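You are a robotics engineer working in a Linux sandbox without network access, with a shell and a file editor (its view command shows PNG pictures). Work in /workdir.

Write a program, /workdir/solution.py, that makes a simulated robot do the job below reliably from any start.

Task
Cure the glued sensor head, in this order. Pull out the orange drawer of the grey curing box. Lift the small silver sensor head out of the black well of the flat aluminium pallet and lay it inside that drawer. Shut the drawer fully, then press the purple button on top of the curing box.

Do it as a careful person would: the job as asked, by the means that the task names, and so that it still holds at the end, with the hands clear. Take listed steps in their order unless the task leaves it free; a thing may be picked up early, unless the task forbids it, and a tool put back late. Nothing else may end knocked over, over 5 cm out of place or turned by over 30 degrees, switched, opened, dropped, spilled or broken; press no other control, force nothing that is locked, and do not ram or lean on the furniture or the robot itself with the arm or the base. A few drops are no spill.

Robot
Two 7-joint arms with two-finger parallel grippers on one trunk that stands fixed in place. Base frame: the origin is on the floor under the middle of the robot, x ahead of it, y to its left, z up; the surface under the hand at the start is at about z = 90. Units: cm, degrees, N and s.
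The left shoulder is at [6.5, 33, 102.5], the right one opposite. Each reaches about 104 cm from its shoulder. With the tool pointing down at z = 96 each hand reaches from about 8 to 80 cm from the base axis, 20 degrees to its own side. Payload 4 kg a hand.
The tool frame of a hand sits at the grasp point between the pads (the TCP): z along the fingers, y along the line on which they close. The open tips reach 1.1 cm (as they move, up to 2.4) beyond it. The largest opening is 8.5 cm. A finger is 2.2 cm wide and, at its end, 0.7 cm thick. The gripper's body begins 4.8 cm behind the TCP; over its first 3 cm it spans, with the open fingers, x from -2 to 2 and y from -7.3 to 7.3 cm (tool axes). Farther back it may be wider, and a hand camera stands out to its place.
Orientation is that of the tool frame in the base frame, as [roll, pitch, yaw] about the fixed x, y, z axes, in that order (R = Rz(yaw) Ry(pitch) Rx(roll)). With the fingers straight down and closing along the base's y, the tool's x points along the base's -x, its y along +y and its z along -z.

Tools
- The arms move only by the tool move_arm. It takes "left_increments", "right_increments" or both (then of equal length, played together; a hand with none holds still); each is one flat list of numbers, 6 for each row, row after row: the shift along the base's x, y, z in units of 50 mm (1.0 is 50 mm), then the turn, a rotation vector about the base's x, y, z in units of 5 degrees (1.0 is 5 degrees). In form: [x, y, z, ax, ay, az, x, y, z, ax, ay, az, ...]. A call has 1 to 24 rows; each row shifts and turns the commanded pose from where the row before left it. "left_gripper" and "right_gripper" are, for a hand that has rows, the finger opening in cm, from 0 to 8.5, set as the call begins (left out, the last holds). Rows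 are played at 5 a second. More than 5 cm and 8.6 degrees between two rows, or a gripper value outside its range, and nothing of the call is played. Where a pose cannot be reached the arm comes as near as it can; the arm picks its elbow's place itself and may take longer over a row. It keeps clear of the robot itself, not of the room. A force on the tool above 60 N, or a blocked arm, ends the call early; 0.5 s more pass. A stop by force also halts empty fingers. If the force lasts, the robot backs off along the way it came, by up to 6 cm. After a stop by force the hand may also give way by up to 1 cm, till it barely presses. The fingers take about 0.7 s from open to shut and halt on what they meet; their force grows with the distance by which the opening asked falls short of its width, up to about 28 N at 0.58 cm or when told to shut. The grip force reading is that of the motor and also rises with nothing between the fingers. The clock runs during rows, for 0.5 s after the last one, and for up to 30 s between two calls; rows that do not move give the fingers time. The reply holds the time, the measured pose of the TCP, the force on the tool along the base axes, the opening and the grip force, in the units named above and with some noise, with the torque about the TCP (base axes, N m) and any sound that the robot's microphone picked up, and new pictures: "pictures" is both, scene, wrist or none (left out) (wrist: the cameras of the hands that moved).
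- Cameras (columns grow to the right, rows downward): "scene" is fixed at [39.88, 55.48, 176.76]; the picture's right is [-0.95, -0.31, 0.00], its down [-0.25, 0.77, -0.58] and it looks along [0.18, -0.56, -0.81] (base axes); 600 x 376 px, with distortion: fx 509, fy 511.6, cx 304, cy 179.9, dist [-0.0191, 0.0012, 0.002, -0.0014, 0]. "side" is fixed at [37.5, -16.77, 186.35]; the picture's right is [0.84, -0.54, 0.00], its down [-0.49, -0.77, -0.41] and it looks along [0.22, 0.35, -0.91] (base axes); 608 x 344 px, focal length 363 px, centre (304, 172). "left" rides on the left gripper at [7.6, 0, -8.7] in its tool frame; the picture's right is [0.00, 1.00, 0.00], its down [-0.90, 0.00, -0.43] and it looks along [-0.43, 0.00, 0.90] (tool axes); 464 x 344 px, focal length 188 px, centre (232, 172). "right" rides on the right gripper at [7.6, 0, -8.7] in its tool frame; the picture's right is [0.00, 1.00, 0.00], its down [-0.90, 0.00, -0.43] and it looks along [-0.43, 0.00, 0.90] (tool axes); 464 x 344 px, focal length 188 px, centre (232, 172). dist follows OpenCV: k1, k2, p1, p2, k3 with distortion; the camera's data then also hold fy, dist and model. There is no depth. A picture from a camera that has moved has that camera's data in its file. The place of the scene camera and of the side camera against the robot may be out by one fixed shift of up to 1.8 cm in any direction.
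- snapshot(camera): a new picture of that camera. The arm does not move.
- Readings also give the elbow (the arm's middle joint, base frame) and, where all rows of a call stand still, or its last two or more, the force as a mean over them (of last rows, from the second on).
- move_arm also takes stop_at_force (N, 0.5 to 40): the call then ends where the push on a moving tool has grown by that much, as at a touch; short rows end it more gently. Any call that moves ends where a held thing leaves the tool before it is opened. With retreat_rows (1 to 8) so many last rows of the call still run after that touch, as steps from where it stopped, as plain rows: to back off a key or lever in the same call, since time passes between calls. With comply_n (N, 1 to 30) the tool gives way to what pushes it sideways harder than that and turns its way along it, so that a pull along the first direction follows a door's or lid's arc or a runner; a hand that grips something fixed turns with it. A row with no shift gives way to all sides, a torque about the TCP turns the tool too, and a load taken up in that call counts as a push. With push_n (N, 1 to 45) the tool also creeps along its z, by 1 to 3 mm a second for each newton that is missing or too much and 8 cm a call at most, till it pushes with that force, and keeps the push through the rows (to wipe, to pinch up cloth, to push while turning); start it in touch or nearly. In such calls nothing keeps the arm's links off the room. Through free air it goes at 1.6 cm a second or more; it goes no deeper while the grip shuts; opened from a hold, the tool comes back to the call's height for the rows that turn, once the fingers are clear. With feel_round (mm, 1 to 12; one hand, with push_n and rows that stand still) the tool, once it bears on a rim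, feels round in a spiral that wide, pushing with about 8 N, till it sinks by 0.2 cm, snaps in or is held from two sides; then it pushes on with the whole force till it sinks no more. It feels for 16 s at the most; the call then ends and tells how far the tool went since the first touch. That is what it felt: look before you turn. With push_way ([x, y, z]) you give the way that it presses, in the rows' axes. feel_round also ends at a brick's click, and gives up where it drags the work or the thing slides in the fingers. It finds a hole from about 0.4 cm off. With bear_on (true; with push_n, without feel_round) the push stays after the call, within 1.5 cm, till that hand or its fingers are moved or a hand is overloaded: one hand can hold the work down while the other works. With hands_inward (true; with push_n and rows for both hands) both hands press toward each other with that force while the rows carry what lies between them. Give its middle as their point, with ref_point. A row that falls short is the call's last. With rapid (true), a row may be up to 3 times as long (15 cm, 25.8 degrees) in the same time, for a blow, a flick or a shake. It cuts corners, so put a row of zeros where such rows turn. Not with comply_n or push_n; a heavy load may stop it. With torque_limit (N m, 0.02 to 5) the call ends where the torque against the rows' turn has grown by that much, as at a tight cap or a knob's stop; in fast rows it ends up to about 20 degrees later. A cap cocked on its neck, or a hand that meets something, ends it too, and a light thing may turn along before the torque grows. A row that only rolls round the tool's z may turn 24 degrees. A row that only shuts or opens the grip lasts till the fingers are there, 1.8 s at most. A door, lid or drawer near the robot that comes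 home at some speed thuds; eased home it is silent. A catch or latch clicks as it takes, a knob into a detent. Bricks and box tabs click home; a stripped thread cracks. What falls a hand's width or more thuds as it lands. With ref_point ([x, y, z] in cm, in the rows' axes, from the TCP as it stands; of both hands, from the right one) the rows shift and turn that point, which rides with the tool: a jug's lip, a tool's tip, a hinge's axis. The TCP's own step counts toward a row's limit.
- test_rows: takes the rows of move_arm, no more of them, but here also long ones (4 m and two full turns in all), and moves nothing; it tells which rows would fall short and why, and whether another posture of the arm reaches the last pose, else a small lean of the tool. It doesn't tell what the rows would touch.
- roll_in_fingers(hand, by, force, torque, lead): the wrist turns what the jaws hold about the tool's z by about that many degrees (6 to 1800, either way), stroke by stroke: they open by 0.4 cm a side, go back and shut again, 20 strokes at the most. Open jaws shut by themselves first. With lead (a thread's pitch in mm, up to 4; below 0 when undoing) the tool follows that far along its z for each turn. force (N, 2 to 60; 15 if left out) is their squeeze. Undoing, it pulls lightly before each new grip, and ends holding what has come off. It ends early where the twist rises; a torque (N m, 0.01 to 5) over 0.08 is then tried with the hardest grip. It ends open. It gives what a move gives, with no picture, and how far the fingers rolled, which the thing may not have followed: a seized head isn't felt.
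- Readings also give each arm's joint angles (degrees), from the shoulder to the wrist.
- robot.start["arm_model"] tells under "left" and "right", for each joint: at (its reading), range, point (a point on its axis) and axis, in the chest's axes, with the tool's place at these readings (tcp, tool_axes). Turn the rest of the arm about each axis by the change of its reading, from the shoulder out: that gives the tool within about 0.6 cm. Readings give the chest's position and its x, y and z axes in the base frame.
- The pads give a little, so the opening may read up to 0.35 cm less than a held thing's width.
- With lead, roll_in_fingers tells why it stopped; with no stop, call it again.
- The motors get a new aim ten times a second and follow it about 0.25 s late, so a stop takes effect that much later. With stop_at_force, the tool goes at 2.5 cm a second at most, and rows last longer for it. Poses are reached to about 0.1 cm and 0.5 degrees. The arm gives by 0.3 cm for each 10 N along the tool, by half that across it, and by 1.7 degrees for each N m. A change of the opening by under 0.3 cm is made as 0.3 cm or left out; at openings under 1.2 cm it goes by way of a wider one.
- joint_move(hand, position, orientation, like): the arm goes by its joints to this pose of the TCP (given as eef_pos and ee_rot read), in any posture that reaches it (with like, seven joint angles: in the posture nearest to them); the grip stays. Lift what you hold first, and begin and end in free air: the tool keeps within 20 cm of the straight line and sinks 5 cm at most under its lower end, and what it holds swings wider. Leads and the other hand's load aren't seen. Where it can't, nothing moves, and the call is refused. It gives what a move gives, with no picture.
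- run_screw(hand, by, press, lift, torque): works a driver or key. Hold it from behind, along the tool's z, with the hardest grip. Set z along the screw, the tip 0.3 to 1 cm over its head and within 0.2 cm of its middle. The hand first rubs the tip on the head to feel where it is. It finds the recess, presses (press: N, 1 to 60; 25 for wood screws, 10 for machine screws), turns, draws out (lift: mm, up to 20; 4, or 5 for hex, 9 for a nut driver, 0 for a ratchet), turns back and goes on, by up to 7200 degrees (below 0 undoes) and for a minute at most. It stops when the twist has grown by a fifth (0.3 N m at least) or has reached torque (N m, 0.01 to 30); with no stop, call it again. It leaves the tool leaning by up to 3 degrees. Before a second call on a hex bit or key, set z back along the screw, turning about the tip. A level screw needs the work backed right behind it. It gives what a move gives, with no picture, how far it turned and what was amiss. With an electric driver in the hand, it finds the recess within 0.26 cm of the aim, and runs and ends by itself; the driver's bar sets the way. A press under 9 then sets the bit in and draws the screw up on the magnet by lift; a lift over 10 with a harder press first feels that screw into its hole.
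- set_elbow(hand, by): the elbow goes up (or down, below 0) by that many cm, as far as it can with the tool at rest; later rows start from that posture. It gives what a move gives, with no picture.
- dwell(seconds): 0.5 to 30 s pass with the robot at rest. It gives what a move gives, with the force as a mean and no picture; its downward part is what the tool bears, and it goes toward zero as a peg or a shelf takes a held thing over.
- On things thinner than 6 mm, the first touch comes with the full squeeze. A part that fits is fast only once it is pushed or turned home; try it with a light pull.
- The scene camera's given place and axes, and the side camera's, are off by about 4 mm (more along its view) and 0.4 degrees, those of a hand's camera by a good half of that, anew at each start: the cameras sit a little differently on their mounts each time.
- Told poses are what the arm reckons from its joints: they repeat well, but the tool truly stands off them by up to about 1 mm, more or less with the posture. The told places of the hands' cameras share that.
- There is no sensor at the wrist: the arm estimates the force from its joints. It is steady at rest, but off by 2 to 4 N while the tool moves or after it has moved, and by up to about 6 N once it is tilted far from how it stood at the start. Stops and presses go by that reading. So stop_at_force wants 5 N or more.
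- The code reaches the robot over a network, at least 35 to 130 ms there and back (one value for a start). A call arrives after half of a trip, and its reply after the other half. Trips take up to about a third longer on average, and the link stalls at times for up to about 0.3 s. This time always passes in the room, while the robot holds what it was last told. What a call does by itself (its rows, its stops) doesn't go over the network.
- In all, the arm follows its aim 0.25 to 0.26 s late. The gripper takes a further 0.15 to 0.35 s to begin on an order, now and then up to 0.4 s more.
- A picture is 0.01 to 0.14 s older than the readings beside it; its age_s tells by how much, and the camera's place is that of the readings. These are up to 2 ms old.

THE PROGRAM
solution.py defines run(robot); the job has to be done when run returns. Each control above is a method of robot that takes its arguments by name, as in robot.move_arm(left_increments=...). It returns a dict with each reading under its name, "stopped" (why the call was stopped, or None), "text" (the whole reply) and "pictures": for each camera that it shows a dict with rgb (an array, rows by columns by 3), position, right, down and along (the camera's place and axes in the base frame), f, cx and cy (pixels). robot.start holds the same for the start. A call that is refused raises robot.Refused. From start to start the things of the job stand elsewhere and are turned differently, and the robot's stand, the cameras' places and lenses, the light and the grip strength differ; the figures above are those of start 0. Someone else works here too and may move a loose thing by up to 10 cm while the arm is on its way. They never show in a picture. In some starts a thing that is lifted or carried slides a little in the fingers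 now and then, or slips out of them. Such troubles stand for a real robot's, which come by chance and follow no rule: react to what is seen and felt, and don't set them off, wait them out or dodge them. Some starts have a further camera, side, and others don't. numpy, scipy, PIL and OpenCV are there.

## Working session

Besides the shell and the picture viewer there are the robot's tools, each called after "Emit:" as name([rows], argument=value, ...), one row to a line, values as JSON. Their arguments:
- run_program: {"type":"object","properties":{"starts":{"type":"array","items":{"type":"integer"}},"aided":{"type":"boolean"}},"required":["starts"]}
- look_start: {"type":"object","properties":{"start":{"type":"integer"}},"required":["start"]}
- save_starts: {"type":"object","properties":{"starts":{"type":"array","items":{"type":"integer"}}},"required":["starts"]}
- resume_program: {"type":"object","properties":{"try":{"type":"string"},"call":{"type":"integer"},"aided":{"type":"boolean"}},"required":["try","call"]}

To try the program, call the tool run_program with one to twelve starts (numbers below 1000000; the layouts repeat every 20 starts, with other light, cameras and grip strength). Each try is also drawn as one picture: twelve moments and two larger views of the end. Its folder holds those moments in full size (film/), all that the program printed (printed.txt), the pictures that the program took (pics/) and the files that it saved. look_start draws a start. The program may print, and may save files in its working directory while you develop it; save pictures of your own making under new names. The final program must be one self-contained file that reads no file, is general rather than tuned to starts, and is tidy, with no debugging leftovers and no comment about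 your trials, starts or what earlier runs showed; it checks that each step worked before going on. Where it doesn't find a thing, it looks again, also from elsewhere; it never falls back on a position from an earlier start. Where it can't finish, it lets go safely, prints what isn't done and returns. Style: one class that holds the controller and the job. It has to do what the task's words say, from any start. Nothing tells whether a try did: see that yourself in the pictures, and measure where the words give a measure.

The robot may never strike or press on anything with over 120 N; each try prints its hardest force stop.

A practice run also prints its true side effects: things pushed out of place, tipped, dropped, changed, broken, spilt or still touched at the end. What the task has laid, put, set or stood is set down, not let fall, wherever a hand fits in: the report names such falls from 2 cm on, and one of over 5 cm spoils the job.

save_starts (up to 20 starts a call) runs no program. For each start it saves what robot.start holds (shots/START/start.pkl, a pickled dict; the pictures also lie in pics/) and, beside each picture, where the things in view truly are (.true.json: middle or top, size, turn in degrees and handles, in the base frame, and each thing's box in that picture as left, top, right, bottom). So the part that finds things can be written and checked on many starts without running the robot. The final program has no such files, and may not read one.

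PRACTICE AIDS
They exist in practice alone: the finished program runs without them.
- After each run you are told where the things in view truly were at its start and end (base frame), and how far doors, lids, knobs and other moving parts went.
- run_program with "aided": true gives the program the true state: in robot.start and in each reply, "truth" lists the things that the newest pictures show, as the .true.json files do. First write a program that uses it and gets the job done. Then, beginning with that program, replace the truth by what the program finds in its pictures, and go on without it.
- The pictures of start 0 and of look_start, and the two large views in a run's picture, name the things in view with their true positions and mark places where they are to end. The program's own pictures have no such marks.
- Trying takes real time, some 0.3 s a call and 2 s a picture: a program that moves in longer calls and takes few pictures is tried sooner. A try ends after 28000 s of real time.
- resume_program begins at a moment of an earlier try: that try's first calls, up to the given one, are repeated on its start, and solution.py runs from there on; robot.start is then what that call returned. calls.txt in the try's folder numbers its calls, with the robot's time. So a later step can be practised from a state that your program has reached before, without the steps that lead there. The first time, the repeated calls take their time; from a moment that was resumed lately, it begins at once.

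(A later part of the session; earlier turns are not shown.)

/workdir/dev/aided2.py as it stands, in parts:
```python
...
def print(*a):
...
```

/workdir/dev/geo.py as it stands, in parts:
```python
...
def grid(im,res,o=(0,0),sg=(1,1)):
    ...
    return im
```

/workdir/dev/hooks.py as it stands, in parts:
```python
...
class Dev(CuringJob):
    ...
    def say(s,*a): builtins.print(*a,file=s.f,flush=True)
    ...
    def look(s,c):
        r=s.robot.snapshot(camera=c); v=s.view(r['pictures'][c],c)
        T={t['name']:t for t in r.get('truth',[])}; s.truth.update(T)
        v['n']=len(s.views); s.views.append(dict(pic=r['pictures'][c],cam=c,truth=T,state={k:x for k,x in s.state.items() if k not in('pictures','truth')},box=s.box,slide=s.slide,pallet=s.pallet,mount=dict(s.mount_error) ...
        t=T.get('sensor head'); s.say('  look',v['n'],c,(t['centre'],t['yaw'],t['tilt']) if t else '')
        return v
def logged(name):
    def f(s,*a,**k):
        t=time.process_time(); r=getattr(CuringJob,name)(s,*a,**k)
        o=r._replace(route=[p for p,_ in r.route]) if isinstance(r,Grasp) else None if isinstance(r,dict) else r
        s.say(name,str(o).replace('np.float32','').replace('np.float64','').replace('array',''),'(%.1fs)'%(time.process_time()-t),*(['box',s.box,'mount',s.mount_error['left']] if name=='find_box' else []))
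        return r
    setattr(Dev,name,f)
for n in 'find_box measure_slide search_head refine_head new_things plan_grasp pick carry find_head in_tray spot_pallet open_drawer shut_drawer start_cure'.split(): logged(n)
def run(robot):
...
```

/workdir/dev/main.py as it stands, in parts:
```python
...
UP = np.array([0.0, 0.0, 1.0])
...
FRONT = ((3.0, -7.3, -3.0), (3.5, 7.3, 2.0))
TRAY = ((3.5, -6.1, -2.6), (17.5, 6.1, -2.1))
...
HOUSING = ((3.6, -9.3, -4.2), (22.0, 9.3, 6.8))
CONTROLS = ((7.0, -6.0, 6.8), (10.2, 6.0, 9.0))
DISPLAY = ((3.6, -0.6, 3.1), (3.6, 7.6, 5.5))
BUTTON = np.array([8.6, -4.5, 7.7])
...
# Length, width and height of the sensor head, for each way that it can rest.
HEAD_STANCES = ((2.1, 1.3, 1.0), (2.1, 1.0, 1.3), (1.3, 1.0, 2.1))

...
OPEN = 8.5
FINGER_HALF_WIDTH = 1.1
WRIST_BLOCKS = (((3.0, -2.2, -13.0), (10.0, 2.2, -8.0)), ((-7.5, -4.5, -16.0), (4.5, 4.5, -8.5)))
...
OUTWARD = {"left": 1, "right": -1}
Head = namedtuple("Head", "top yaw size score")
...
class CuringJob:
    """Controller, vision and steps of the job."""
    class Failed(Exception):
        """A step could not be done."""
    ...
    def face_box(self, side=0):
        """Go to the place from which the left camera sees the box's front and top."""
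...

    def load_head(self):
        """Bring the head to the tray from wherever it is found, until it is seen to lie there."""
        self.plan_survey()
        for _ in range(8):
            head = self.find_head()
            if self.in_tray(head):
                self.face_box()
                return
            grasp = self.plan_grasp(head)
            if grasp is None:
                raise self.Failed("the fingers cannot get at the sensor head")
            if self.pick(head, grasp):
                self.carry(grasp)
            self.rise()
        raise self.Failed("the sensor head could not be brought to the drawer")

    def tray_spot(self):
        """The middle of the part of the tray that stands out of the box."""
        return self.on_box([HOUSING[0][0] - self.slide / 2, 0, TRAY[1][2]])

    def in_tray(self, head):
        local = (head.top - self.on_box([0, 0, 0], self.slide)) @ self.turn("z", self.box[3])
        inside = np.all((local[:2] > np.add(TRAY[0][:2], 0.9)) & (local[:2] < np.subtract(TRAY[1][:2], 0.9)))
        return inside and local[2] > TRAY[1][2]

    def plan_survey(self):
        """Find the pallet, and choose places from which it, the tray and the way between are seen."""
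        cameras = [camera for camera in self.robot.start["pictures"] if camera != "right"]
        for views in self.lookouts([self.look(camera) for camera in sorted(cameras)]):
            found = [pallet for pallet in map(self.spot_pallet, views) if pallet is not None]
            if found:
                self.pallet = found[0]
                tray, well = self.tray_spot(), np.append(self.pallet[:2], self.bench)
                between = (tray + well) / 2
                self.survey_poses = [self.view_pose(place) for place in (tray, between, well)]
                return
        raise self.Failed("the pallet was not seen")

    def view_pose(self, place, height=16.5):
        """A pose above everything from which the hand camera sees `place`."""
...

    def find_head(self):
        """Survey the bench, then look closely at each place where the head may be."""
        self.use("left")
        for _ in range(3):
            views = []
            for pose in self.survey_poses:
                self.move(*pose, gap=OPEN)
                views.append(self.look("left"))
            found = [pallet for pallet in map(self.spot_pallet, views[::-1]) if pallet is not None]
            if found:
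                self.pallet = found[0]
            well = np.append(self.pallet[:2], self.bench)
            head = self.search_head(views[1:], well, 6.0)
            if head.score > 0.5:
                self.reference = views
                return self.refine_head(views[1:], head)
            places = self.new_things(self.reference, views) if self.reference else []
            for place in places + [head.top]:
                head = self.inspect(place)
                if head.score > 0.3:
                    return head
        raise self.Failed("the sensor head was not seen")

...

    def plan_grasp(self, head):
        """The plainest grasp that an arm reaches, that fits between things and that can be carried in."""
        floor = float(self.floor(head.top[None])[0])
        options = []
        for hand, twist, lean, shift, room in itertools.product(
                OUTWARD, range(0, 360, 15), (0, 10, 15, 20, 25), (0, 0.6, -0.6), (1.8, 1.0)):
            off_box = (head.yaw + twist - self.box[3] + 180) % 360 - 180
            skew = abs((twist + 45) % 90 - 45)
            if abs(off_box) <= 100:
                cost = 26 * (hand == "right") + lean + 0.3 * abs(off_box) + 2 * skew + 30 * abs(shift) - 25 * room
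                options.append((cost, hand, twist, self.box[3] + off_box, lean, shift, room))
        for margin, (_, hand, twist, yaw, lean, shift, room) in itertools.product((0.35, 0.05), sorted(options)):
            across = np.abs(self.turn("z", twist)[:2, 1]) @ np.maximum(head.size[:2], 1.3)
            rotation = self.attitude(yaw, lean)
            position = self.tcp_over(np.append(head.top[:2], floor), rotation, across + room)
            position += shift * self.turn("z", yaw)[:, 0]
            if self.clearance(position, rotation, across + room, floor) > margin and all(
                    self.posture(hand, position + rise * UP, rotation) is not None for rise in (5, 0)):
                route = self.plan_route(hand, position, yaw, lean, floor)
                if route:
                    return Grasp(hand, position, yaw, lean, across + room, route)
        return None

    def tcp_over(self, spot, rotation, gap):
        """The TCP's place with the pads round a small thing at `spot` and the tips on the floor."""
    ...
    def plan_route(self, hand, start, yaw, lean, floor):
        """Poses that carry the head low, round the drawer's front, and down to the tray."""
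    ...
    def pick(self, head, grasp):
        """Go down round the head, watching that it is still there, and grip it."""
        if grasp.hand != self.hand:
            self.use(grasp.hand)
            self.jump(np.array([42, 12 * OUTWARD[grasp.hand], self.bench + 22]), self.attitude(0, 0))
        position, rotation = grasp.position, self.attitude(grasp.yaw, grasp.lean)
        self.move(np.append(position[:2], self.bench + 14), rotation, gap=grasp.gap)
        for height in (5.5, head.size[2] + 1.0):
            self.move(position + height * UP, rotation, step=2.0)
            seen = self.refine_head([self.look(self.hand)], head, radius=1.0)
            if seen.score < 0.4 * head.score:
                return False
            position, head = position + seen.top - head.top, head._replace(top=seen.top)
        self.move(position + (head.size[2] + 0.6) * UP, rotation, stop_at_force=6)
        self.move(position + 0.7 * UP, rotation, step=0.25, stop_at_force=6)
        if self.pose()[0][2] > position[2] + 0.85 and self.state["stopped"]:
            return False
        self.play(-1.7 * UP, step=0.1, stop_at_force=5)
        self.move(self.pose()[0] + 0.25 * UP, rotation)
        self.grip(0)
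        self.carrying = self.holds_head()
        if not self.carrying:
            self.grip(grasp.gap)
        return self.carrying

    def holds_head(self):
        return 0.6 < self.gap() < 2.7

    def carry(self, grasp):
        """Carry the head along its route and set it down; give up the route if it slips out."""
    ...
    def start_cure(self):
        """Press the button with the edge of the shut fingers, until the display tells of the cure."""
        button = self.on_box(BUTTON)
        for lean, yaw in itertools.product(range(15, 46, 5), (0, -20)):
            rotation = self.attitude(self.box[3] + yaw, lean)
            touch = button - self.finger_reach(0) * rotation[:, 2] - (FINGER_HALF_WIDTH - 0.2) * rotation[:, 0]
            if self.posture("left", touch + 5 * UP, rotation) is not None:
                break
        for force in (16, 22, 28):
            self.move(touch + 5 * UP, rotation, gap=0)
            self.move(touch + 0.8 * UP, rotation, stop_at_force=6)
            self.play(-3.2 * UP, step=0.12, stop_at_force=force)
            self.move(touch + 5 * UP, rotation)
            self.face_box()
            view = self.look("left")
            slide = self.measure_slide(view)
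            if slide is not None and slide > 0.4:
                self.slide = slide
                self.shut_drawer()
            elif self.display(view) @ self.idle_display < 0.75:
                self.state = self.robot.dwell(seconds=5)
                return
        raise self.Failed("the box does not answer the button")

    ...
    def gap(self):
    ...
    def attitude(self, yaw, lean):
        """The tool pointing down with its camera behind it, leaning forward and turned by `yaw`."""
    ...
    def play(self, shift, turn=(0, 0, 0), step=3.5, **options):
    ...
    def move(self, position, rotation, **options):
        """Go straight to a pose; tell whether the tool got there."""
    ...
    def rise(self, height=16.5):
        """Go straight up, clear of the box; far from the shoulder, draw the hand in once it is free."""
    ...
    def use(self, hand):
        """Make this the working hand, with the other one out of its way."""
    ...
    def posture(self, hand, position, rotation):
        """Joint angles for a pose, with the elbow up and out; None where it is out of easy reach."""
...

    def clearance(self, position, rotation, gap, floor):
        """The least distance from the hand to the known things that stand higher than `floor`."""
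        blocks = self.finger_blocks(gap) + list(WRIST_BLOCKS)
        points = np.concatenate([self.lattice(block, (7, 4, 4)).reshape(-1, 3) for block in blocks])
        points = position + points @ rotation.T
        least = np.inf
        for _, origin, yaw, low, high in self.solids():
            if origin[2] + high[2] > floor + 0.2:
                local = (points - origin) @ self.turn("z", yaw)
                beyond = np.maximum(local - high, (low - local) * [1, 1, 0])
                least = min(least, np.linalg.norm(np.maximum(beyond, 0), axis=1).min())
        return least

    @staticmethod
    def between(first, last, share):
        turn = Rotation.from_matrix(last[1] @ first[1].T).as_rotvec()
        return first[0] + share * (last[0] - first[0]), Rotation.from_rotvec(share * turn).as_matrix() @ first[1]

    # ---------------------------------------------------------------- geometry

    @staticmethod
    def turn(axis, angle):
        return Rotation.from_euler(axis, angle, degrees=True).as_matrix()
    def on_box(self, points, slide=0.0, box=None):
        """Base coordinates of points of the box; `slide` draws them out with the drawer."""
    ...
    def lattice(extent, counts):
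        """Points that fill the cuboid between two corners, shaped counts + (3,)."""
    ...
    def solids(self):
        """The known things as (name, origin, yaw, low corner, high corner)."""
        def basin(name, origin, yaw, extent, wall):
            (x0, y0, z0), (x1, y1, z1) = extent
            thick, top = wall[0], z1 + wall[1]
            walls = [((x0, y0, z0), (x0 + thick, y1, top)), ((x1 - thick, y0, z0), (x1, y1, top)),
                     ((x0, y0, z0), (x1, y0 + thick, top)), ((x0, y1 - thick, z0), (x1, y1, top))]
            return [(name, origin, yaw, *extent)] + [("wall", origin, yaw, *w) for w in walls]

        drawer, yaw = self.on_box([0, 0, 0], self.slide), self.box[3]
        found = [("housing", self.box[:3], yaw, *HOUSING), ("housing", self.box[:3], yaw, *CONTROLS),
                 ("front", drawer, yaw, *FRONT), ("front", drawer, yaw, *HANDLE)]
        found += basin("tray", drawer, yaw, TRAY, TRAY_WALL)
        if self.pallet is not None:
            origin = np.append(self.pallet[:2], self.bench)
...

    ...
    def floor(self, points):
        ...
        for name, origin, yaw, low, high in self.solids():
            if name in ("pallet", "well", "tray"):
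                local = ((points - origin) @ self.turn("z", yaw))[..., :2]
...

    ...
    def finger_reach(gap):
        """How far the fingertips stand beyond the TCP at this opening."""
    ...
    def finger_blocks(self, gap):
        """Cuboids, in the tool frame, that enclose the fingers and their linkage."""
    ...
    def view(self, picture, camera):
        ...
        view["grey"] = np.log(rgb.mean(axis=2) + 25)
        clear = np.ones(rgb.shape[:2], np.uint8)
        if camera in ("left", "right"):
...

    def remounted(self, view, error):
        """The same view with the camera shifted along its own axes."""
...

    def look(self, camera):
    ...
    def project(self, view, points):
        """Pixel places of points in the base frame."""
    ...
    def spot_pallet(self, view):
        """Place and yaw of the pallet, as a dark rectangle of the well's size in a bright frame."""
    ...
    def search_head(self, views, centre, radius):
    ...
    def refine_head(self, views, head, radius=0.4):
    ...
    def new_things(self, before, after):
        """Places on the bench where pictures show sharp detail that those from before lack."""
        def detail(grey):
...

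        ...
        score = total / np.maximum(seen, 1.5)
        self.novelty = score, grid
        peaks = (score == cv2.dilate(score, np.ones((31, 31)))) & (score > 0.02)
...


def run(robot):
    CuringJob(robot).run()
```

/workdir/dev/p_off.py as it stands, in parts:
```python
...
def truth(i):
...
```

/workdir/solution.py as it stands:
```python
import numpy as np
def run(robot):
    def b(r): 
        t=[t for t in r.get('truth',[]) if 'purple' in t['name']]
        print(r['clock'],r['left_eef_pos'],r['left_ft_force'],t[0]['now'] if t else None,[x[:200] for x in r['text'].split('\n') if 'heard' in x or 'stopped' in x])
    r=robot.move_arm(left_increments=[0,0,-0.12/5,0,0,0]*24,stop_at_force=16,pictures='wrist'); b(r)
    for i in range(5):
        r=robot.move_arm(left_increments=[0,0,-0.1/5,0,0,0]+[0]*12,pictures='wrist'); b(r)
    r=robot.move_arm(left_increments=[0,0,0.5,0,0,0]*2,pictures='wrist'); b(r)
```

```bash
cd /workdir && cp dev/main.py dev/main_v1.py && python - <<'E'
s=open('dev/main.py').read()
def rep(a,b):
    global s
    assert s.count(a)==1,(s.count(a),a)
    s=s.replace(a,b)
def between(a,b,new):
    global s
    i=s.index(a); k=s.index(b,i)
    s=s[:i]+new+s[k:]

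rep("""CONTROLS = ((7.0, -6.0, 6.8), (10.2, 6.0, 9.0))
""","""ABOVE_SLOT = ((3.6, -9.3, 1.2), (22.0, 9.3, 6.8))
CONTROLS = ((7.0, -6.0, 6.8), (10.2, 6.0, 9.0))
""")

between("    def load_head(self):","    def tray_spot(self):",'''    def load_head(self):
        """Bring the head to the tray from wherever it is found, until it is seen to lie there."""
        self.plan_survey()
        for _ in range(10):
            head = self.find_head()
            if self.in_tray(head.top):
                self.face_box()
                return
            grasp = self.plan_grasp(head)
            if grasp is None:
                self.drag_free(head)
            elif self.pick(head, grasp):
                self.carry(grasp)
            self.rise()
        raise self.Failed("the sensor head could not be brought to the drawer")

''')
between("    def in_tray(self, head):","    def plan_survey(self):",'''    def in_tray(self, point):
        local = (point - self.on_box([0, 0, 0], self.slide)) @ self.turn("z", self.box[3])
        inside = np.all((local[:2] > np.add(TRAY[0][:2], 0.7)) & (local[:2] < np.subtract(TRAY[1][:2], 0.7)))
        return inside and local[2] > TRAY[1][2]

''')
between("    def find_head(self):","    def plan_grasp(self, head):",'''    def survey(self):
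        """Pictures of the tray, the way to it and the well, with the pallet's place brought up to date."""
        views = []
        for pose in self.survey_poses:
            self.move(*pose, gap=OPEN)
            views.append(self.scan())
        for view in views[::-1]:
            pallet = self.spot_pallet(view)
            if pallet is not None:
                self.pallet = pallet
                break
        return views

    def find_head(self):
        """Look in the well, then where something new shows, then all along the way to the tray."""
        self.use("left")
        ruled_out = []
        for _ in range(4):
            views = self.survey()
            well = np.append(self.pallet[:2], self.bench)
            head = self.search_head(views[1:], well, 6.5)
            if head.score > 0.5:
                self.reference = views
                return self.refine_head(views[1:], head)
            places = self.new_things(self.reference, views) if self.reference else []
            places = [place for place in places + [head.top]
                      if all(np.linalg.norm(place - other) > 1.5 for other in ruled_out)]
            if not places:
                break
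            head = self.inspect(places[0], 1.5)
            if head.score > 0.3:
                return head
            ruled_out.append(places[0])
        head = max((self.inspect(place, 8.0) for place in np.linspace(well, self.tray_spot(), 4)),
                   key=lambda found: found.score)
        if head.score < 0.3:
            raise self.Failed("the sensor head was not seen")
        return head

    def inspect(self, place, radius):
        """The best match of the head near `place`, in two close pictures."""
        inward, left = self.turn("z", self.box[3]).T[:2]
        views = []
        for side in (-4, 4):
            for height, back in ((10, 0), (10, 3), (10, 6), (13, 0), (13, 3), (16.5, 0)):
                pose = self.view_pose(place + side * left - back * inward, height)
                if self.clearance(*pose, OPEN, self.bench) > 2.0:
                    break
            self.move(*pose, gap=OPEN)
            views.append(self.scan())
        self.rise()
        return self.refine_head(views, self.search_head(views, place, radius))

''')
rep("seen = self.refine_head([self.look(self.hand)], head, radius=1.0)","seen = self.refine_head([self.scan()], head, radius=1.0)")
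rep("return 0.6 < self.gap() < 2.7","return 0.7 < self.gap() < 2.6")

rep('''    def holds_head(self):''','''    def drag_free(self, head):
        """Draw a head that lies against a wall into the open, with the shut fingertips on its top."""
        floor = float(self.floor(head.top[None])[0])
        ways = [self.turn("z", self.box[3] + angle)[:, 0] for angle in range(0, 360, 45)]
        way = max(ways, key=lambda way: sum(self.distance((head.top + far * way)[None] * [1, 1, 0], floor)
                                            for far in (1.5, 3.5)))
        for offset, yaw, lean in itertools.product((0, 0.4, 0.8), (0, -30, 30, -60, 60), (0, 10, 20)):
            rotation = self.attitude(self.box[3] + yaw, lean)
            touch = self.tcp_on(head.top + offset * way, rotation)
            if (min(self.clearance(touch + far * way, rotation, 0, head.top[2]) for far in (0, 3.5)) > 0.1
                    and self.posture("left", touch + 5 * UP, rotation) is not None):
                break
        else:
            raise self.Failed("the fingers cannot get at the sensor head")
        self.move(np.append(touch[:2], self.bench + 14), rotation, gap=0)
        self.move(touch + 4 * UP, rotation, step=2.0)
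        self.move(touch + 0.7 * UP, rotation, stop_at_force=6)
        if not self.play(-1.4 * UP, step=0.1, stop_at_force=5):
            self.play(-0.1 * UP)
            self.play(3.5 * way, step=0.3, stop_at_force=15)

    def tcp_on(self, point, rotation):
        """The TCP's place with the lowest part of the shut fingertips on `point`."""
        edge = (FINGER_HALF_WIDTH - 0.2) * np.sign(np.round(rotation[2, 0], 2))
        return point - self.finger_reach(0) * rotation[:, 2] + edge * rotation[:, 0]

    def holds_head(self):''')
rep("touch = button - self.finger_reach(0) * rotation[:, 2] - (FINGER_HALF_WIDTH - 0.2) * rotation[:, 0]","touch = self.tcp_on(button, rotation)")
rep("for force in (16, 22, 28):","for force in (10, 16, 22):")
rep('''            self.play(-3.2 * UP, step=0.12, stop_at_force=force)
''','''            self.play(-2.8 * UP, step=0.12, stop_at_force=force)
            self.play(-0.35 * UP, step=0.12)
''')

between("    def clearance(self, position, rotation, gap, floor):","    @staticmethod\n    def between",'''    def clearance(self, position, rotation, gap, floor):
        """The least distance from the hand to the known things that stand higher than `floor`."""
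        blocks = self.finger_blocks(gap) + list(WRIST_BLOCKS)
        points = np.concatenate([self.lattice(block, (7, 4, 4)).reshape(-1, 3) for block in blocks])
        return self.distance(position + points @ rotation.T, floor)

    def distance(self, points, floor):
        """The least distance from points to the known things higher than `floor`, or to the space under them."""
        least = np.inf
        for _, origin, yaw, low, high in self.solids():
            if origin[2] + high[2] > floor + 0.2:
                local = (points - origin) @ self.turn("z", yaw)
                beyond = np.maximum(local - high, (low - local) * [1, 1, 0])
                least = min(least, np.linalg.norm(np.maximum(beyond, 0), axis=1).min())
        return least

''')
rep('''            if name in ("pallet", "well", "tray"):''','''            if name in ("housing", "pallet", "well", "tray"):''')
rep('''("housing", self.box[:3], yaw, *CONTROLS),''','''("controls", self.box[:3], yaw, *CONTROLS),''')

between("        clear = np.ones(rgb.shape[:2], np.uint8)","    def remounted(self, view, error):",'''        view["clear"] = np.ones(rgb.shape[:2], np.float32)
        if camera in OUTWARD:
            view = self.remounted(view, self.mount_error[camera])
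            position, rotation = self.pose(camera)
            for block in self.finger_blocks(self.state[camera + "_finger_gap"]):
                self.hide(view, position + self.lattice(block, (2, 2, 2)) @ rotation.T, 4)
        view["clear"][[0, 1, 2, -3, -2, -1]] = view["clear"][:, [0, 1, 2, -3, -2, -1]] = 0
        return view

    def hide(self, view, corners, margin):
        """Mark what lies behind a cuboid, and `margin` pixels round it, as not seen."""
        hull = cv2.convexHull(np.round(self.project(view, corners.reshape(-1, 3))).astype(np.int32))
        cv2.fillConvexPoly(view["clear"], hull, 0)
        cv2.polylines(view["clear"], [hull], True, 0, 2 * margin)

''')
rep('''    @staticmethod
    def lens(view):''','''    def scan(self):
        """A picture from the working hand in which the box's upper parts count as not seen."""
        view = self.look(self.hand)
        for block, slide in ((ABOVE_SLOT, 0.0), (CONTROLS, 0.0), (FRONT, self.slide)):
            self.hide(view, self.on_box(self.lattice(block, (2, 2, 2)), slide), 1)
        return view

    @staticmethod
    def lens(view):''')
open('dev/main.py','w').write(s)
E
python - <<'E'
import re
s=open('/workdir/dev/hooks.py').read()
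s=s.replace("caller=traceback.extract_stack(limit=2)[0].name","caller=[f.name for f in traceback.extract_stack(limit=3)[:2]]")
s=s.replace("find_head in_tray spot_pallet","find_head drag_free")
open('/workdir/dev/hooks.py','w').write(s)
E
cat > dev/off.py <<'E'
import sys,pickle,numpy as np,importlib
sys.path.insert(0,'/workdir/dev')
import main
np.set_printoptions(precision=2,suppress=True,linewidth=160)
class R:
    def __init__(s,rec): s.rec=rec
    def snapshot(s,camera): return {'pictures':{camera:s.rec['pic']}}
def job():
    j=main.CuringJob.__new__(main.CuringJob); j.hand='left'; return j
def load(d): return pickle.load(open('/workdir/runs/'+d+'/views.pkl','rb'))
def scan(j,rec):
    j.robot=R(rec); j.state=rec['state']; j.box=rec['box']; j.slide=rec['slide']; j.pallet=rec['pallet']; j.mount_error=rec['mount']; j.hand=rec['cam']
    return j.scan()
def surveys(V):
    idx=[i for i,v in enumerate(V) if v['caller']=='find_head' or 'survey' in v['caller'] and isinstance(v['caller'],list)]
    return [idx[k:k+3] for k in range(0,len(idx),3)]
E
cat > dev/t_nov.py <<'E'
from off import *
import glob,os,cv2
for d in sorted(os.path.basename(x) for p in sys.argv[1:] for x in glob.glob('/workdir/runs/'+p)):
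    V=load(d); j=job(); S=surveys(V); ref=[scan(j,V[i]) for i in S[0]]
    j.survey_poses=[(np.array(V[i]['state']['left_eef_pos']),None) for i in S[0]]
    for s in S[1:]:
        vs=[scan(j,V[i]) for i in s]
        P=j.new_things(ref,vs); sc,g=j.novelty
        out=[]
        for p in P:
            k=np.unravel_index(np.argmin(np.linalg.norm(g-p,axis=-1)),sc.shape)
            out.append('%s %.3f m%.2f'%((p-j.box[:3]).round(1),sc[k],j.search_head(vs[:2],p,1.2).score))
        print(d,s[0],' | '.join(out))
E
cd dev && python t_nov.py '006*' '007*'
```

```text
006_start0 12 [-2.5  0.1 -1.3] 0.223 m0.38 | [-7.3 -1.1 -1.3] 0.028 m0.10 | [  6.2 -27.9  -3.4] 0.026 m0.07 | [-10.4  15.4  -3.4] 0.026 m0.17
007_start21 12 [-2.6  0.1 -1.3] 0.169 m0.13 | [-10.   15.8  -3.4] 0.038 m0.19 | [ 5.9 -3.9 -1.3] 0.036 m0.03 | [-6.2  6.  -1.3] 0.035 m0.13
007_start22 12 [-11.7 -26.2  -1.8] 0.257 m0.17 | [  6.2 -24.1  -3.4] 0.062 m0.20 | [4.7 9.3 7.6] 0.029 m0.08 | [ 3.5 15.9 -3.4] 0.025 m0.15
007_start22 17 [-2.2 -0.  -1.3] 0.248 m0.42 | [  6.1 -24.1  -3.4] 0.040 m0.26 | [-9.8 15.9 -3.4] 0.025 m0.13 | [3.7 9.3 7.6] 0.024 m0.12
007_start23 12 [-16.1 -22.1  -1.8] 0.334 m0.33 | [ 5.1 -5.3 -1.3] 0.046 m0.15 | [ 3.2 15.3 -3.4] 0.039 m0.25 | [-9.9 14.8 -3.4] 0.039 m0.27
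007_start23 17 [-2.9  0.1 -1.3] 0.249 m0.48 | [-10.2  14.8  -3.4] 0.047 m0.24 | [ 17.4 -10.1  -3.4] 0.043 m0.14 | [ 3.1 15.3 -3.4] 0.043 m0.27
007_start24 12 [-2.4 -0.1 -1.3] 0.358 m0.20 | [ 5.1 -5.  -1.3] 0.034 m0.08 | [ 4.8  4.4 -1.3] 0.032 m0.02 | [-14.6 -23.4  -1.8] 0.031 m0.06
007_start25 12 [-2.5 -0.1 -1.3] 0.223 m0.33 | [  6.8 -31.2  -3.4] 0.039 m0.12 | [ 3.6 15.5 -3.4] 0.032 m0.12 | [ 4.1 -6.2  7.6] 0.031 m0.12
007_start26 12 [-2.3  0.2 -1.3] 0.224 m0.14 | [-10.3  15.4  -3.4] 0.043 m0.20 | [-5.1  6.2 -3.4] 0.033 m0.12 | [-25.4 -35.2  -3.4] 0.025 m0.01
007_start27 12 [-2.4  0.  -1.3] 0.194 m0.26 | [4.3 6.2 7.6] 0.031 m0.15 | [ 5.   0.  -1.3] 0.029 m0.01 | [  6.3 -23.7  -3.4] 0.025 m0.08
007_start28 12 [-2.3 -0.1 -1.3] 0.195 m0.26 | [ 5.8 -2.4 -1.3] 0.094 m0.00 | [-10.4  15.3  -3.4] 0.049 m0.15 | [ 3.9 15.7 -3.4] 0.030 m0.10
007_start29 12 [-2.6 -0.1 -1.3] 0.255 m0.50 | [ 17.2 -10.3  -3.4] 0.058 m0.14 | [  4.1 -10.2  -3.4] 0.036 m0.21 | [-7.4 -2.9 -1.3] 0.033 m0.09
007_start30 12 [-2.6  0.4 -1.3] 0.177 m0.15 | [  6.  -24.6  -3.4] 0.038 m0.12 | [ 5.2 -1.9 -1.3] 0.032 m0.04 | [-9.9 15.7 -3.4] 0.029 m0.20
```

```bash
cd /workdir && python - <<'E'
s=open('dev/main.py').read()
def rep(a,b):
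    global s
    assert s.count(a)==1,(s.count(a),a)
    s=s.replace(a,b)
def between(a,b,new):
    global s
    i=s.index(a); k=s.index(b,i)
    s=s[:i]+new+s[k:]
between("    def in_tray(self, point):","    def plan_survey(self):",'''    def in_tray(self, head, margin=0.7):
        """Whether the head lies on the tray, with its middle at least `margin` from the sides."""
        depth, side, height = (head.top - self.on_box([0, 0, 0], self.slide)) @ self.turn("z", self.box[3])
        return TRAY[0][0] < depth < TRAY[1][0] and abs(side) < TRAY[1][1] - margin and height > TRAY[1][2]

''')
between("            places = self.new_things(self.reference, views) if self.reference else []","        head = max((self.inspect",'''            fresh = self.new_things(self.reference, views) if self.reference else []
            if fresh and fresh[0].score > 0.12 and self.in_tray(fresh[0], 1.6):
                return fresh[0]
            places = [guess.top for guess in fresh + [head]
                      if all(np.linalg.norm(guess.top - place) > 1.5 for place in ruled_out)]
            if not places:
                break
            head = self.inspect(places[0], 1.5)
            if head.score > 0.3:
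                return head
            ruled_out.append(places[0])
''')
rep("if self.in_tray(head.top):","if self.in_tray(head):")
between("        self.novelty = score, grid","def run(robot):",'''        peaks = (score == cv2.dilate(score, np.ones((31, 31)))) & (score > 0.04)
        found = [Head(place, 0.0, HEAD_STANCES[0], value) for place, value in zip(grid[peaks], score[peaks])]
        return sorted(found, key=lambda guess: -guess.score)


''')
rep('''"""Places on the bench where pictures show sharp detail that those from before lack."""''','''"""Guesses at the head, the best first: places with sharp detail that the pictures from before lack."""''')
open('dev/main.py','w').write(s)
h=open('dev/hooks.py').read()
h=h.replace("None if isinstance(r,dict) else r","None if isinstance(r,dict) else [(x.top,round(float(x.score),3)) for x in r[:3]] if name=='new_things' else r")
open('dev/hooks.py','w').write(h)
E
cat > dev/drops.py <<'E'

class Drops(Dev):
    N=14
    def note(s,*a): s.say('##',*a)
    def tr(s):
        t=s.truth.get('sensor head'); return (np.array(t['centre'])-s.box[:3]*[1,1,0]).round(1).tolist(),t['yaw'],t['tilt']
    def load_head(s):
        rng=np.random.default_rng(int(s.robot.start['pictures']['scene']['rgb'].sum())%100000)
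        s.plan_survey()
        for k in range(s.N):
            for tries in range(5):
                head=s.find_head()
                if s.in_tray(head):
                    s.note('in tray',(head.top-s.box[:3]*[1,1,0]).round(1),round(float(head.score),2),'true',s.tr())
                    head=s.inspect(head.top,1.5)
                g=s.plan_grasp(head)
                s.note('found',(head.top-s.box[:3]*[1,1,0]).round(1),head.yaw,head.size,round(float(head.score),2),'true',s.tr(),'grasp',g and (g.hand,round(g.yaw),g.lean,round(g.gap,1)))
                if g is None:
                    s.drag_free(head); s.note('dragged')
                elif s.pick(head,g): break
                else: s.note('PICK FAILED')
                s.rise()
            else: raise s.Failed('no pick')
            if k==s.N-1: s.carry(g); s.rise(); return CuringJob.load_head(s)
            s.move(np.append(s.pose()[0][:2],s.bench+11),s.pose()[1])
            R=s.attitude(0,g.lean); w=s.tcp_over(np.append(s.pallet[:2],s.bench+1.6),R,2.1)
            s.move(np.append(w[:2],s.bench+11),R)
            route=[p for p,_ in s.plan_route(s.hand,w,0,g.lean,s.bench+1.6)[:3]]
            s.move(route[0],R,step=1.5)
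            L=[np.linalg.norm(b-a) for a,b in zip(route,route[1:])]
            u=rng.random()
            d=rng.uniform(2.5,11) if u<.45 else sum(L)-rng.uniform(5,10.5) if u<.9 else rng.uniform(0,sum(L))
            seg=0 if d<L[0] else 1
            if seg: s.move(route[1],R,step=1.5); d-=L[0]
            way=(route[seg+1]-route[seg])/L[seg]
            width=s.gap()
            s.move(route[seg]+way*max(d-1.5,0),R,step=1.5)
            s.play(way*3,step=1.01,gap=width+1.2)
            s.carrying=False
            s.note('drop',k,'near',(route[seg]+way*d-s.box[:3]*[1,1,0]).round(1),'pallet',(s.pallet[:2]-s.box[:2]).round(1))
            s.rise()
def run(robot):
    j=Drops(robot)
    try: j.run()
    finally: pickle.dump(j.views,open('views.pkl','wb'))
E
cat dev/main.py dev/hooks.py dev/drops.py > solution.py; python -c "import solution"
```

```text
(no output)
```

Emit:
run_program(starts=[0,4,7], aided=true)

```text
start 0: the program ran to its end; ended at 358 s after 279 calls; force stops 0; side effects: none; picture: runs/009_start0/film.png
truly, at the start (base frame, cm): curing drawer middle [71.0, 23.5, 92.7], slid to 0.0 (shut 0.0, open 11.5); sensor head middle [55.4, -2.0, 92.1], turned -90.0 degrees; purple start button middle [72.0, 19.0, 101.5], slid to -0.0 (shut 0.0, open 0.3); conveyor pallet middle [55.4, -2.0, 91.2], turned -90.0 degrees
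truly, at the end (base frame, cm): curing drawer middle [59.5, 23.5, 92.7], slid to 11.5 (shut 0.0, open 11.5); sensor head middle [59.5, 6.0, 91.7], turned 0.0 degrees; curing drawer tray top [61.0, 23.5, 92.1], turned -90.0 degrees; purple start button middle [72.0, 19.0, 101.5], slid to -0.0 (shut 0.0, open 0.3); conveyor pallet middle [55.4, -2.0, 91.2], turned -90.0 degrees; bench scale tare button middle [71.4, -8.5, 91.9], slid to -0.0 (shut 0.0, open 0.2); cure time dial middle [72.0, 28.0, 101.9], turned to 0.0 degrees (shut 0.0, open 110.0); bench scale middle [80.0, -3.0, 90.9], turned -90.0 degrees; top right drawer middle [42.7, 13.2, 74.8], slid to 0.0 (shut 0.0, open 36.0); curing box cord middle [92.4, 16.5, 90.9]; cleanroom sponge middle [96.0, 3.0, 91.4]; curing box plug middle [99.8, 14.0, 95.5], turned -90.0 degrees; lid middle [83.4, 39.0, 94.5], turned -91.0 degrees; sample jar middle [83.4, 39.0, 92.4], turned -91.0 degrees
truly, parts that move: curing drawer slides from 0 (shut) to 115 (open) mm: 0 at the start, 0 to 115 on the way, 115 at the end; purple start button slides from 0 (shut) to 3 (open) mm: -0 at the start, -0 to -0 on the way, -0 at the end; cure time dial turns from 0 (shut) to 110 (open) degrees: 0 at the start, 0 to 0 on the way, 0 at the end; red emergency stop button slides from 0 (shut) to 6 (open) mm: 0 at the start, 0 to 0 on the way, 0 at the end; main switch turns from 0 (shut) to 90 (open) degrees: 90 at the start, 90 to 90 on the way, 90 at the end; conveyor switch turns from 0 (shut) to 70 (open) degrees: 0 at the start, 0 to 0 on the way, 0 at the end; blue reset button slides from 0 (shut) to 3 (open) mm: -0 at the start, -0 to -0 on the way, -0 at the end; transfer switch turns from 0 (shut) to 70 (open) degrees: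 0 at the start, 0 to 0 on the way, 0 at the end
Stopped: no pick. Not done: lay the sensor head in the drawer; shut the drawer; press the purple button.

start 4: the program ran to its end; ended at 628 s after 466 calls; force stops 0; side effects: none; picture: runs/009_start4/film.png
truly, at the start (base frame, cm): curing drawer middle [71.0, 8.5, 92.7], slid to 0.0 (shut 0.0, open 11.5); sensor head middle [44.4, -17.0, 92.1], turned -90.0 degrees; purple start button middle [72.0, 4.0, 101.5], slid to -0.0 (shut 0.0, open 0.3); conveyor pallet middle [44.4, -17.0, 91.2], turned -90.0 degrees; red emergency stop button middle [54.8, 29.5, 96.5], slid to 0.0 (shut 0.0, open 0.6); main switch middle [60.7, 28.5, 95.4], turned to 90.0 degrees (shut 0.0, open 90.0); blue reset button middle [55.3, 37.5, 95.0], slid to -0.0 (shut 0.0, open 0.3); cure time dial middle [72.0, 13.0, 101.9], turned to 0.0 degrees (shut 0.0, open 110.0); conveyor switch middle [60.7, 34.5, 95.4], turned to 0.0 degrees (shut 0.0, open 70.0)
truly, at the end (base frame, cm): curing drawer middle [71.0, 8.5, 92.7], slid to 0.0 (shut 0.0, open 11.5); sensor head middle [72.8, 8.5, 92.6], turned -100.0 degrees; purple start button middle [72.0, 4.0, 101.5], slid to -0.0 (shut 0.0, open 0.3); cure time dial middle [72.0, 13.0, 101.9], turned to 0.0 degrees (shut 0.0, open 110.0); red emergency stop button middle [54.8, 29.5, 96.5], slid to 0.0 (shut 0.0, open 0.6); main switch middle [60.7, 28.5, 95.4], turned to 90.0 degrees (shut 0.0, open 90.0); lid middle [72.4, 24.0, 94.5], turned -91.0 degrees; conveyor switch middle [60.7, 34.5, 95.4], turned to 0.0 degrees (shut 0.0, open 70.0); sample jar middle [72.4, 24.0, 92.4], turned -91.0 degrees; blue reset button middle [55.3, 37.5, 95.0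], slid to -0.0 (shut 0.0, open 0.3); conveyor pallet middle [47.1, -17.0, 91.2], turned -89.0 degrees; transfer switch middle [60.7, 40.5, 95.4], turned to 0.0 degrees (shut 0.0, open 70.0); top right drawer middle [42.7, -1.8, 74.8], slid to 0.0 (shut 0.0, open 36.0); bench scale tare button middle [71.4, -23.5, 91.9], slid to -0.0 (shut 0.0, open 0.2); bench scale middle [80.0, -18.0, 90.9], turned -90.0 degrees; curing box cord middle [92.4, 1.4, 90.9]
truly, parts that move: curing drawer slides from 0 (shut) to 115 (open) mm: 0 at the start, 0 to 115 on the way, 0 at the end; purple start button slides from 0 (shut) to 3 (open) mm: -0 at the start, -0 to 3 on the way, -0 at the end; red emergency stop button slides from 0 (shut) to 6 (open) mm: 0 at the start, 0 to 0 on the way, 0 at the end; main switch turns from 0 (shut) to 90 (open) degrees: 90 at the start, 90 to 90 on the way, 90 at the end; blue reset button slides from 0 (shut) to 3 (open) mm: -0 at the start, -0 to -0 on the way, -0 at the end; cure time dial turns from 0 (shut) to 110 (open) degrees: 0 at the start, 0 to 0 on the way, 0 at the end; conveyor switch turns from 0 (shut) to 70 (open) degrees: 0 at the start, 0 to 0 on the way, 0 at the end; transfer switch turns from 0 (shut) to 70 (open) degrees: 0 at the start, 0 to 0 on the way, 0 at the end
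Done: the sensor head is in the shut drawer and the cure was started.

start 7: the program ran to its end; ended at 706 s after 520 calls; force stops 0; side effects: pallet was pushed out of place; sensor head was let fall 3 cm into its place; picture: runs/009_start7/film.png
truly, at the start (base frame, cm): curing drawer middle [66.0, 23.5, 92.7], slid to 0.0 (shut 0.0, open 11.5); sensor head middle [54.2, -2.0, 92.1], turned -90.0 degrees; purple start button middle [67.0, 19.0, 101.5], slid to -0.0 (shut 0.0, open 0.3); conveyor pallet middle [54.2, -2.0, 91.2], turned -90.0 degrees; red emergency stop button middle [49.8, 44.5, 96.5], slid to 0.0 (shut 0.0, open 0.6); cure time dial middle [67.0, 28.0, 101.9], turned to 0.0 degrees (shut 0.0, open 110.0); bench scale tare button middle [66.4, -8.5, 91.9], slid to -0.0 (shut 0.0, open 0.2); main switch middle [55.7, 43.5, 95.4], turned to 90.0 degrees (shut 0.0, open 90.0)
truly, at the end (base frame, cm): curing drawer middle [54.5, 23.5, 92.7], slid to 11.49 (shut 0.0, open 11.5); sensor head middle [59.0, 18.5, 90.6], turned 1.0 degrees; curing drawer tray top [56.0, 23.5, 92.1], turned -90.0 degrees; purple start button middle [67.0, 19.0, 101.5], slid to -0.0 (shut 0.0, open 0.3); conveyor pallet middle [54.5, 2.1, 91.2], turned -146.0 degrees; cure time dial middle [67.0, 28.0, 101.9], turned to 0.0 degrees (shut 0.0, open 110.0); bench scale middle [77.4, -3.9, 90.9], turned -91.0 degrees; bench scale tare button middle [68.7, -9.3, 91.9], slid to -0.0 (shut 0.0, open 0.2); curing box cord middle [87.4, 16.4, 90.9]; cleanroom sponge middle [91.6, 3.0, 91.4]; curing box plug middle [94.8, 14.0, 95.5], turned -90.0 degrees; spray bottle trigger middle [101.0, -5.1, 108.0], turned to -0.0 degrees (shut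 0.0, open 20.0); lid middle [82.2, 39.0, 94.5], turned -91.0 degrees; barrel end cap middle [92.0, 34.7, 102.3], turned -90.0 degrees; sample jar middle [82.2, 39.0, 92.4], turned -91.0 degrees; glue barrel middle [92.0, 34.7, 96.4], turned -90.0 degrees
truly, parts that move: curing drawer slides from 0 (shut) to 115 (open) mm: 0 at the start, 0 to 115 on the way, 114.9 at the end; purple start button slides from 0 (shut) to 3 (open) mm: -0 at the start, -0 to -0 on the way, -0 at the end; red emergency stop button slides from 0 (shut) to 6 (open) mm: 0 at the start, 0 to 0 on the way, 0 at the end; cure time dial turns from 0 (shut) to 110 (open) degrees: 0 at the start, 0 to 0 on the way, 0 at the end; bench scale tare button slides from 0 (shut) to 2 (open) mm: -0 at the start, -0 to -0 on the way, -0 at the end; main switch turns from 0 (shut) to 90 (open) degrees: 90 at the start, 90 to 90 on the way, 90 at the end; conveyor switch turns from 0 (shut) to 70 (open) degrees: 0 at the start, 0 to 0 on the way, 0 at the end; blue reset button slides from 0 (shut) to 3 (open) mm: -0 at the start, -0 to -0 on the way, -0 at the end
Stopped: no pick. Not done: lay the sensor head in the drawer; shut the drawer; press the purple button.
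```

```bash
cd /workdir && for s in 0 4 7; do echo == $s; grep -n "^##" runs/009_start$s/trace.txt | sed 's/## //; s/(2.1, 1.3, 1.0)/F/; s/(2.1, 1.0, 1.3)/S/; s/(1.3, 1.0, 2.1)/U/; s/  */ /g' | cut -c1-150; done
```

```text
== 0
35:found [ -8. -25.5 92.9] 90 F 0.76 true ([-7.8, -25.4, 92.1], -90.0, 0) grasp ('left', 0, 0, np.float64(3.9))
55:drop 0 near [-2.2 -8.1 96.2] pallet [ -7.8 -25.3]
76:found [ -2. -13.1 91. ] 90 F 0.42 true ([-2.0, -12.9, 90.5], -90.0, 0) grasp ('left', 90, 0, np.float64(3.1))
96:drop 1 near [-2.2 -6.7 96.2] pallet [ -7.8 -25.3]
117:found [-2. -7.3 91.5] -3 S 0.63 true ([-1.8, -7.2, 90.6], 178.0, 90) grasp ('left', 72, 25, np.float64(3.4))
123:PICK FAILED
144:found [-2. -7.3 91.4] -3 S 0.62 true ([-1.8, -7.2, 90.6], 178.0, 90) grasp ('left', 72, 25, np.float64(3.4))
150:PICK FAILED
171:found [-2. -7.3 91.5] -3 S 0.64 true ([-1.8, -7.2, 90.6], 178.0, 90) grasp ('left', 72, 25, np.float64(3.4))
190:drop 2 near [ -4.8 -16.6 96.5] pallet [ -7.8 -25.3]
211:found [ -4.5 -17.2 92.4] 96 S 0.56 true ([-4.3, -17.0, 91.7], 97.0, 0) grasp ('left', 96, 0, np.float64(3.1))
230:drop 3 near [ -4. -17.1 96.2] pallet [ -7.8 -25.3]
251:found [ -4.8 -17.4 93.2] 103 U 0.49 true ([-3.7, -17.4, 91.7], 0.0, 0) grasp ('left', 88, 0, np.float64(3.4))
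262:PICK FAILED
283:found [ -4.6 -17.4 93.1] 86 U 0.46 true ([-3.7, -17.4, 91.7], 0.0, 0) grasp ('left', 86, 0, np.float64(3.1))
298:PICK FAILED
319:found [ -4.6 -17.5 93.1] 0 U 0.46 true ([-3.7, -17.4, 91.7], 0.0, 0) grasp ('left', 90, 0, np.float64(3.1))
330:PICK FAILED
351:found [ -4.7 -17.4 93.1] 86 U 0.54 true ([-3.7, -17.4, 91.7], 0.0, 0) grasp ('left', 86, 0, np.float64(3.1))
362:PICK FAILED
383:found [ -4.7 -17.4 93.1] 86 U 0.49 true ([-3.7, -17.4, 91.7], 0.0, 0) grasp ('left', 86, 0, np.float64(3.1))
394:PICK FAILED
== 4
35:found [-19. -25.5 92.7] 93 F 0.8 true ([-18.9, -25.6, 92.1], -90.0, 0) grasp ('left', 3, 0, np.float64(3.9))
55:drop 0 near [-2.2 -7.5 96.2] pallet [-18.8 -25.2]
76:found [-1.7 -7. 91.6] 120 S 0.48 true ([-1.4, -7.3, 90.6], -63.0, 90) grasp None
84:dragged
105:found [-1.6 -7.2 91.2] 114 F 0.43 true ([-1.4, -7.3, 90.6], -63.0, 90) grasp None
113:dragged
134:found [ -1.4 -10.6 91.3] 117 S 0.5 true ([-1.4, -10.8, 90.6], -63.0, 90) grasp ('left', 27, 10, np.float64(3.9))
154:drop 1 near [-2.6 -9. 96.4] pallet [-18.8 -25.3]
175:found [-2.1 -9.6 91.4] 87 S 0.52 true ([-2.1, -9.7, 90.6], -90.0, 90) grasp ('left', 72, 15, np.float64(3.6))
194:drop 2 near [-17.3 -23.6 96.4] pallet [-18.8 -25.2]
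207:found [-17. -23.7 92.9] 0 S 0.77 true ([-16.9, -23.8, 92.2], 180.0, 90) grasp ('left', 0, 0, np.float64(3.1))
226:drop 3 near [-13.5 -21.3 96.2] pallet [-18.8 -25.3]
247:found [-11.5 -18.7 91.9] 93 F 0.57 true ([-11.6, -18.8, 91.7], 94.0, 0) grasp ('left', 3, 0, np.float64(3.9))
267:drop 4 near [-2.2 -9.5 96.2] pallet [-18.8 -25.3]
288:found [-2.1 -9.8 91. ] 107 S 0.63 true ([-2.2, -10.0, 90.5], 107.0, 0) grasp ('left', 17, 10, np.float64(3.1))
307:drop 5 near [-11. -19.2 96.4] pallet [-18.8 -25.3]
328:found [-11. -19.3 92.2] 100 S 0.49 true ([-10.8, -19.6, 91.7], 91.0, 0) grasp ('left', 10, 0, np.float64(3.9))
347:drop 6 near [-10.8 -19.3 96.2] pallet [-18.8 -25.2]
368:found [-10.9 -19.4 91.9] 80 F 0.55 true ([-11.1, -19.6, 91.7], 78.0, 0) grasp ('left', -10, 0, np.float64(3.9))
387:drop 7 near [-14.4 -22. 96.2] pallet [-18.8 -25.3]
400:found [-14.7 -22.1 92.6] 84 F 0.77 true ([-14.7, -22.2, 92.1], 82.0, 0) grasp ('left', 99, 0, np.float64(3.6))
419:drop 8 near [-11.2 -19.6 96.2] pallet [-18.8 -25.3]
432:found [-13.5 -23.7 93. ] 107 S 0.74 true ([-13.5, -23.9, 92.2], 106.0, 90) grasp ('left', 92, 0, np.float64(3.6))
451:drop 9 near [-11.1 -20.5 96.2] pallet [-17.2 -25.7]
464:found [-12.8 -22.7 92.6] 176 F 0.77 true ([-12.8, -22.8, 92.1], -5.0, 180) grasp ('left', -4, 0, np.float64(3.1))
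484:drop 10 near [-2.2 -8.6 96.2] pallet [-16.2 -25.3]
505:found [-1.4 -8.7 90.8] 0 F 0.6 true ([-1.6, -8.8, 90.5], 0.0, 180) grasp ('left', 75, 10, np.float64(4.2))
524:drop 11 near [-13.6 -22.6 96.4] pallet [-16.3 -25.3]
537:found [-13.2 -22.8 92.7] 87 F 0.77 true ([-13.1, -22.9, 92.1], -93.0, 180) grasp ('left', -3, 0, np.float64(3.9))
556:drop 12 near [-14.1 -23.4 96.2] pallet [-16.2 -25.2]
569:found [-14.4 -23.6 92.7] 80 F 0.78 true ([-14.3, -23.7, 92.1], -99.0, 180) grasp ('left', -10, 0, np.float64(3.9))
== 7
35:found [ -4.2 -25.5 92.5] 90 F 0.79 true ([-4.3, -25.6, 92.1], -90.0, 0) grasp ('left', 0, 0, np.float64(3.9))
44:PICK FAILED
57:found [ -1.5 -27. 92.4] 83 F 0.77 true ([-1.7, -27.1, 92.1], -97.0, 0) grasp ('left', -7, 0, np.float64(3.9))
77:drop 0 near [-2.3 -7.9 96. ] pallet [ -4. -25.3]
98:found [-2.2 -8.6 90.8] 93 F 0.63 true ([-2.3, -8.7, 90.5], -86.0, 0) grasp ('left', 78, 20, np.float64(3.6))
117:drop 1 near [ -3.6 -17. 96.3] pallet [ -4.1 -25.3]
138:found [ -2.6 -17.1 92.1] 0 S 0.55 true ([-2.5, -17.0, 91.7], -180.0, 0) grasp ('left', 90, 0, np.float64(3.9))
157:drop 2 near [ -2.7 -15.8 96. ] pallet [ -4.1 -25.4]
178:found [ -3. -16.5 92.1] 90 F 0.6 true ([-3.1, -16.6, 91.7], 90.0, 0) grasp ('left', 90, 0, np.float64(3.1))
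198:drop 3 near [-2.2 -5.8 96. ] pallet [ -4.1 -25.4]
219:found [ 1.6 -9.4 90.9] 0 F 0.67 true ([1.6, -9.4, 90.5], 179.0, 0) grasp ('left', 0, 15, np.float64(2.3))
239:drop 4 near [-2.8 -7.8 96.2] pallet [ -4.1 -25.3]
260:found [-1.9 -7.7 90.9] 0 S 0.65 true ([-1.9, -7.9, 90.5], 180.0, 0) grasp ('left', 75, 25, np.float64(4.2))
280:drop 5 near [-3.2 -8.4 96.3] pallet [ -4.1 -25.4]
301:found [-2.6 -8.8 90.9] 20 S 0.54 true ([-2.6, -8.8, 90.5], 20.0, 0) grasp ('left', 80, 20, np.float64(4.3))
320:drop 6 near [ -3.8 -17.9 96.3] pallet [ -4.1 -25.4]
341:found [ -5.8 -17.2 92.2] 0 S 0.45 true ([-5.5, -17.2, 91.8], 176.0, 90) grasp ('left', 90, 0, np.float64(3.9))
360:drop 7 near [ -3.5 -21.8 96. ] pallet [ -4. -25.3]
373:found [ -3.6 -22.4 92.8] 100 S 0.78 true ([-3.7, -22.5, 92.2], 101.0, 90) grasp ('left', 10, 0, np.float64(3.1))
393:drop 8 near [-2.3 -7.4 96. ] pallet [ -4.1 -25.4]
414:found [-1.4 -7.8 90.9] 93 S 0.57 true ([-1.6, -8.1, 90.6], 90.0, 90) grasp ('left', 78, 20, np.float64(2.8))
434:drop 9 near [-3. -8.6 96.3] pallet [ -4.1 -25.3]
455:found [-2. -9.2 91. ] 0 S 0.61 true ([-2.1, -9.2, 90.6], 0.0, 90) grasp ('left', 75, 15, np.float64(4.2))
470:PICK FAILED
507:found [ 0.7 -20.4 92.5] 103 S 0.45 true ([0.5, -5.1, 90.6], 1.0, 90) grasp ('left', -62, 25, np.float64(3.6))
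522:PICK FAILED
543:found [ 0.1 -30.6 92.3] 73 F 0.41 true ([0.5, -5.1, 90.6], 1.0, 90) grasp ('left', 58, 0, np.float64(3.6))
563:drop 10 near [-2.3 -7.6 96. ] pallet [ -4.8 -25.2]
584:found [ 8. -20.9 91.1] 84 S 0.42 true ([0.5, -5.1, 90.6], 1.0, 90) grasp None
592:dragged
613:found [ 7.9 -20.6 91.1] 83 F 0.38 true ([0.5, -5.1, 90.6], 1.0, 90) grasp None
621:dragged
642:found [ 8.1 -20.5 90.8] 80 F 0.34 true ([0.5, -5.1, 90.6], 1.0, 90) grasp ('left', 35, 10, np.float64(4.2))
653:PICK FAILED
674:found [ 6.2 -22. 93.5] 97 U 0.39 true ([0.5, -5.1, 90.6], 1.0, 90) grasp ('left', 7, 0, np.float64(3.1))
689:PICK FAILED
710:found [ 8. -20.6 91.1] 80 F 0.37 true ([0.5, -5.1, 90.6], 1.0, 90) grasp None
718:dragged
```

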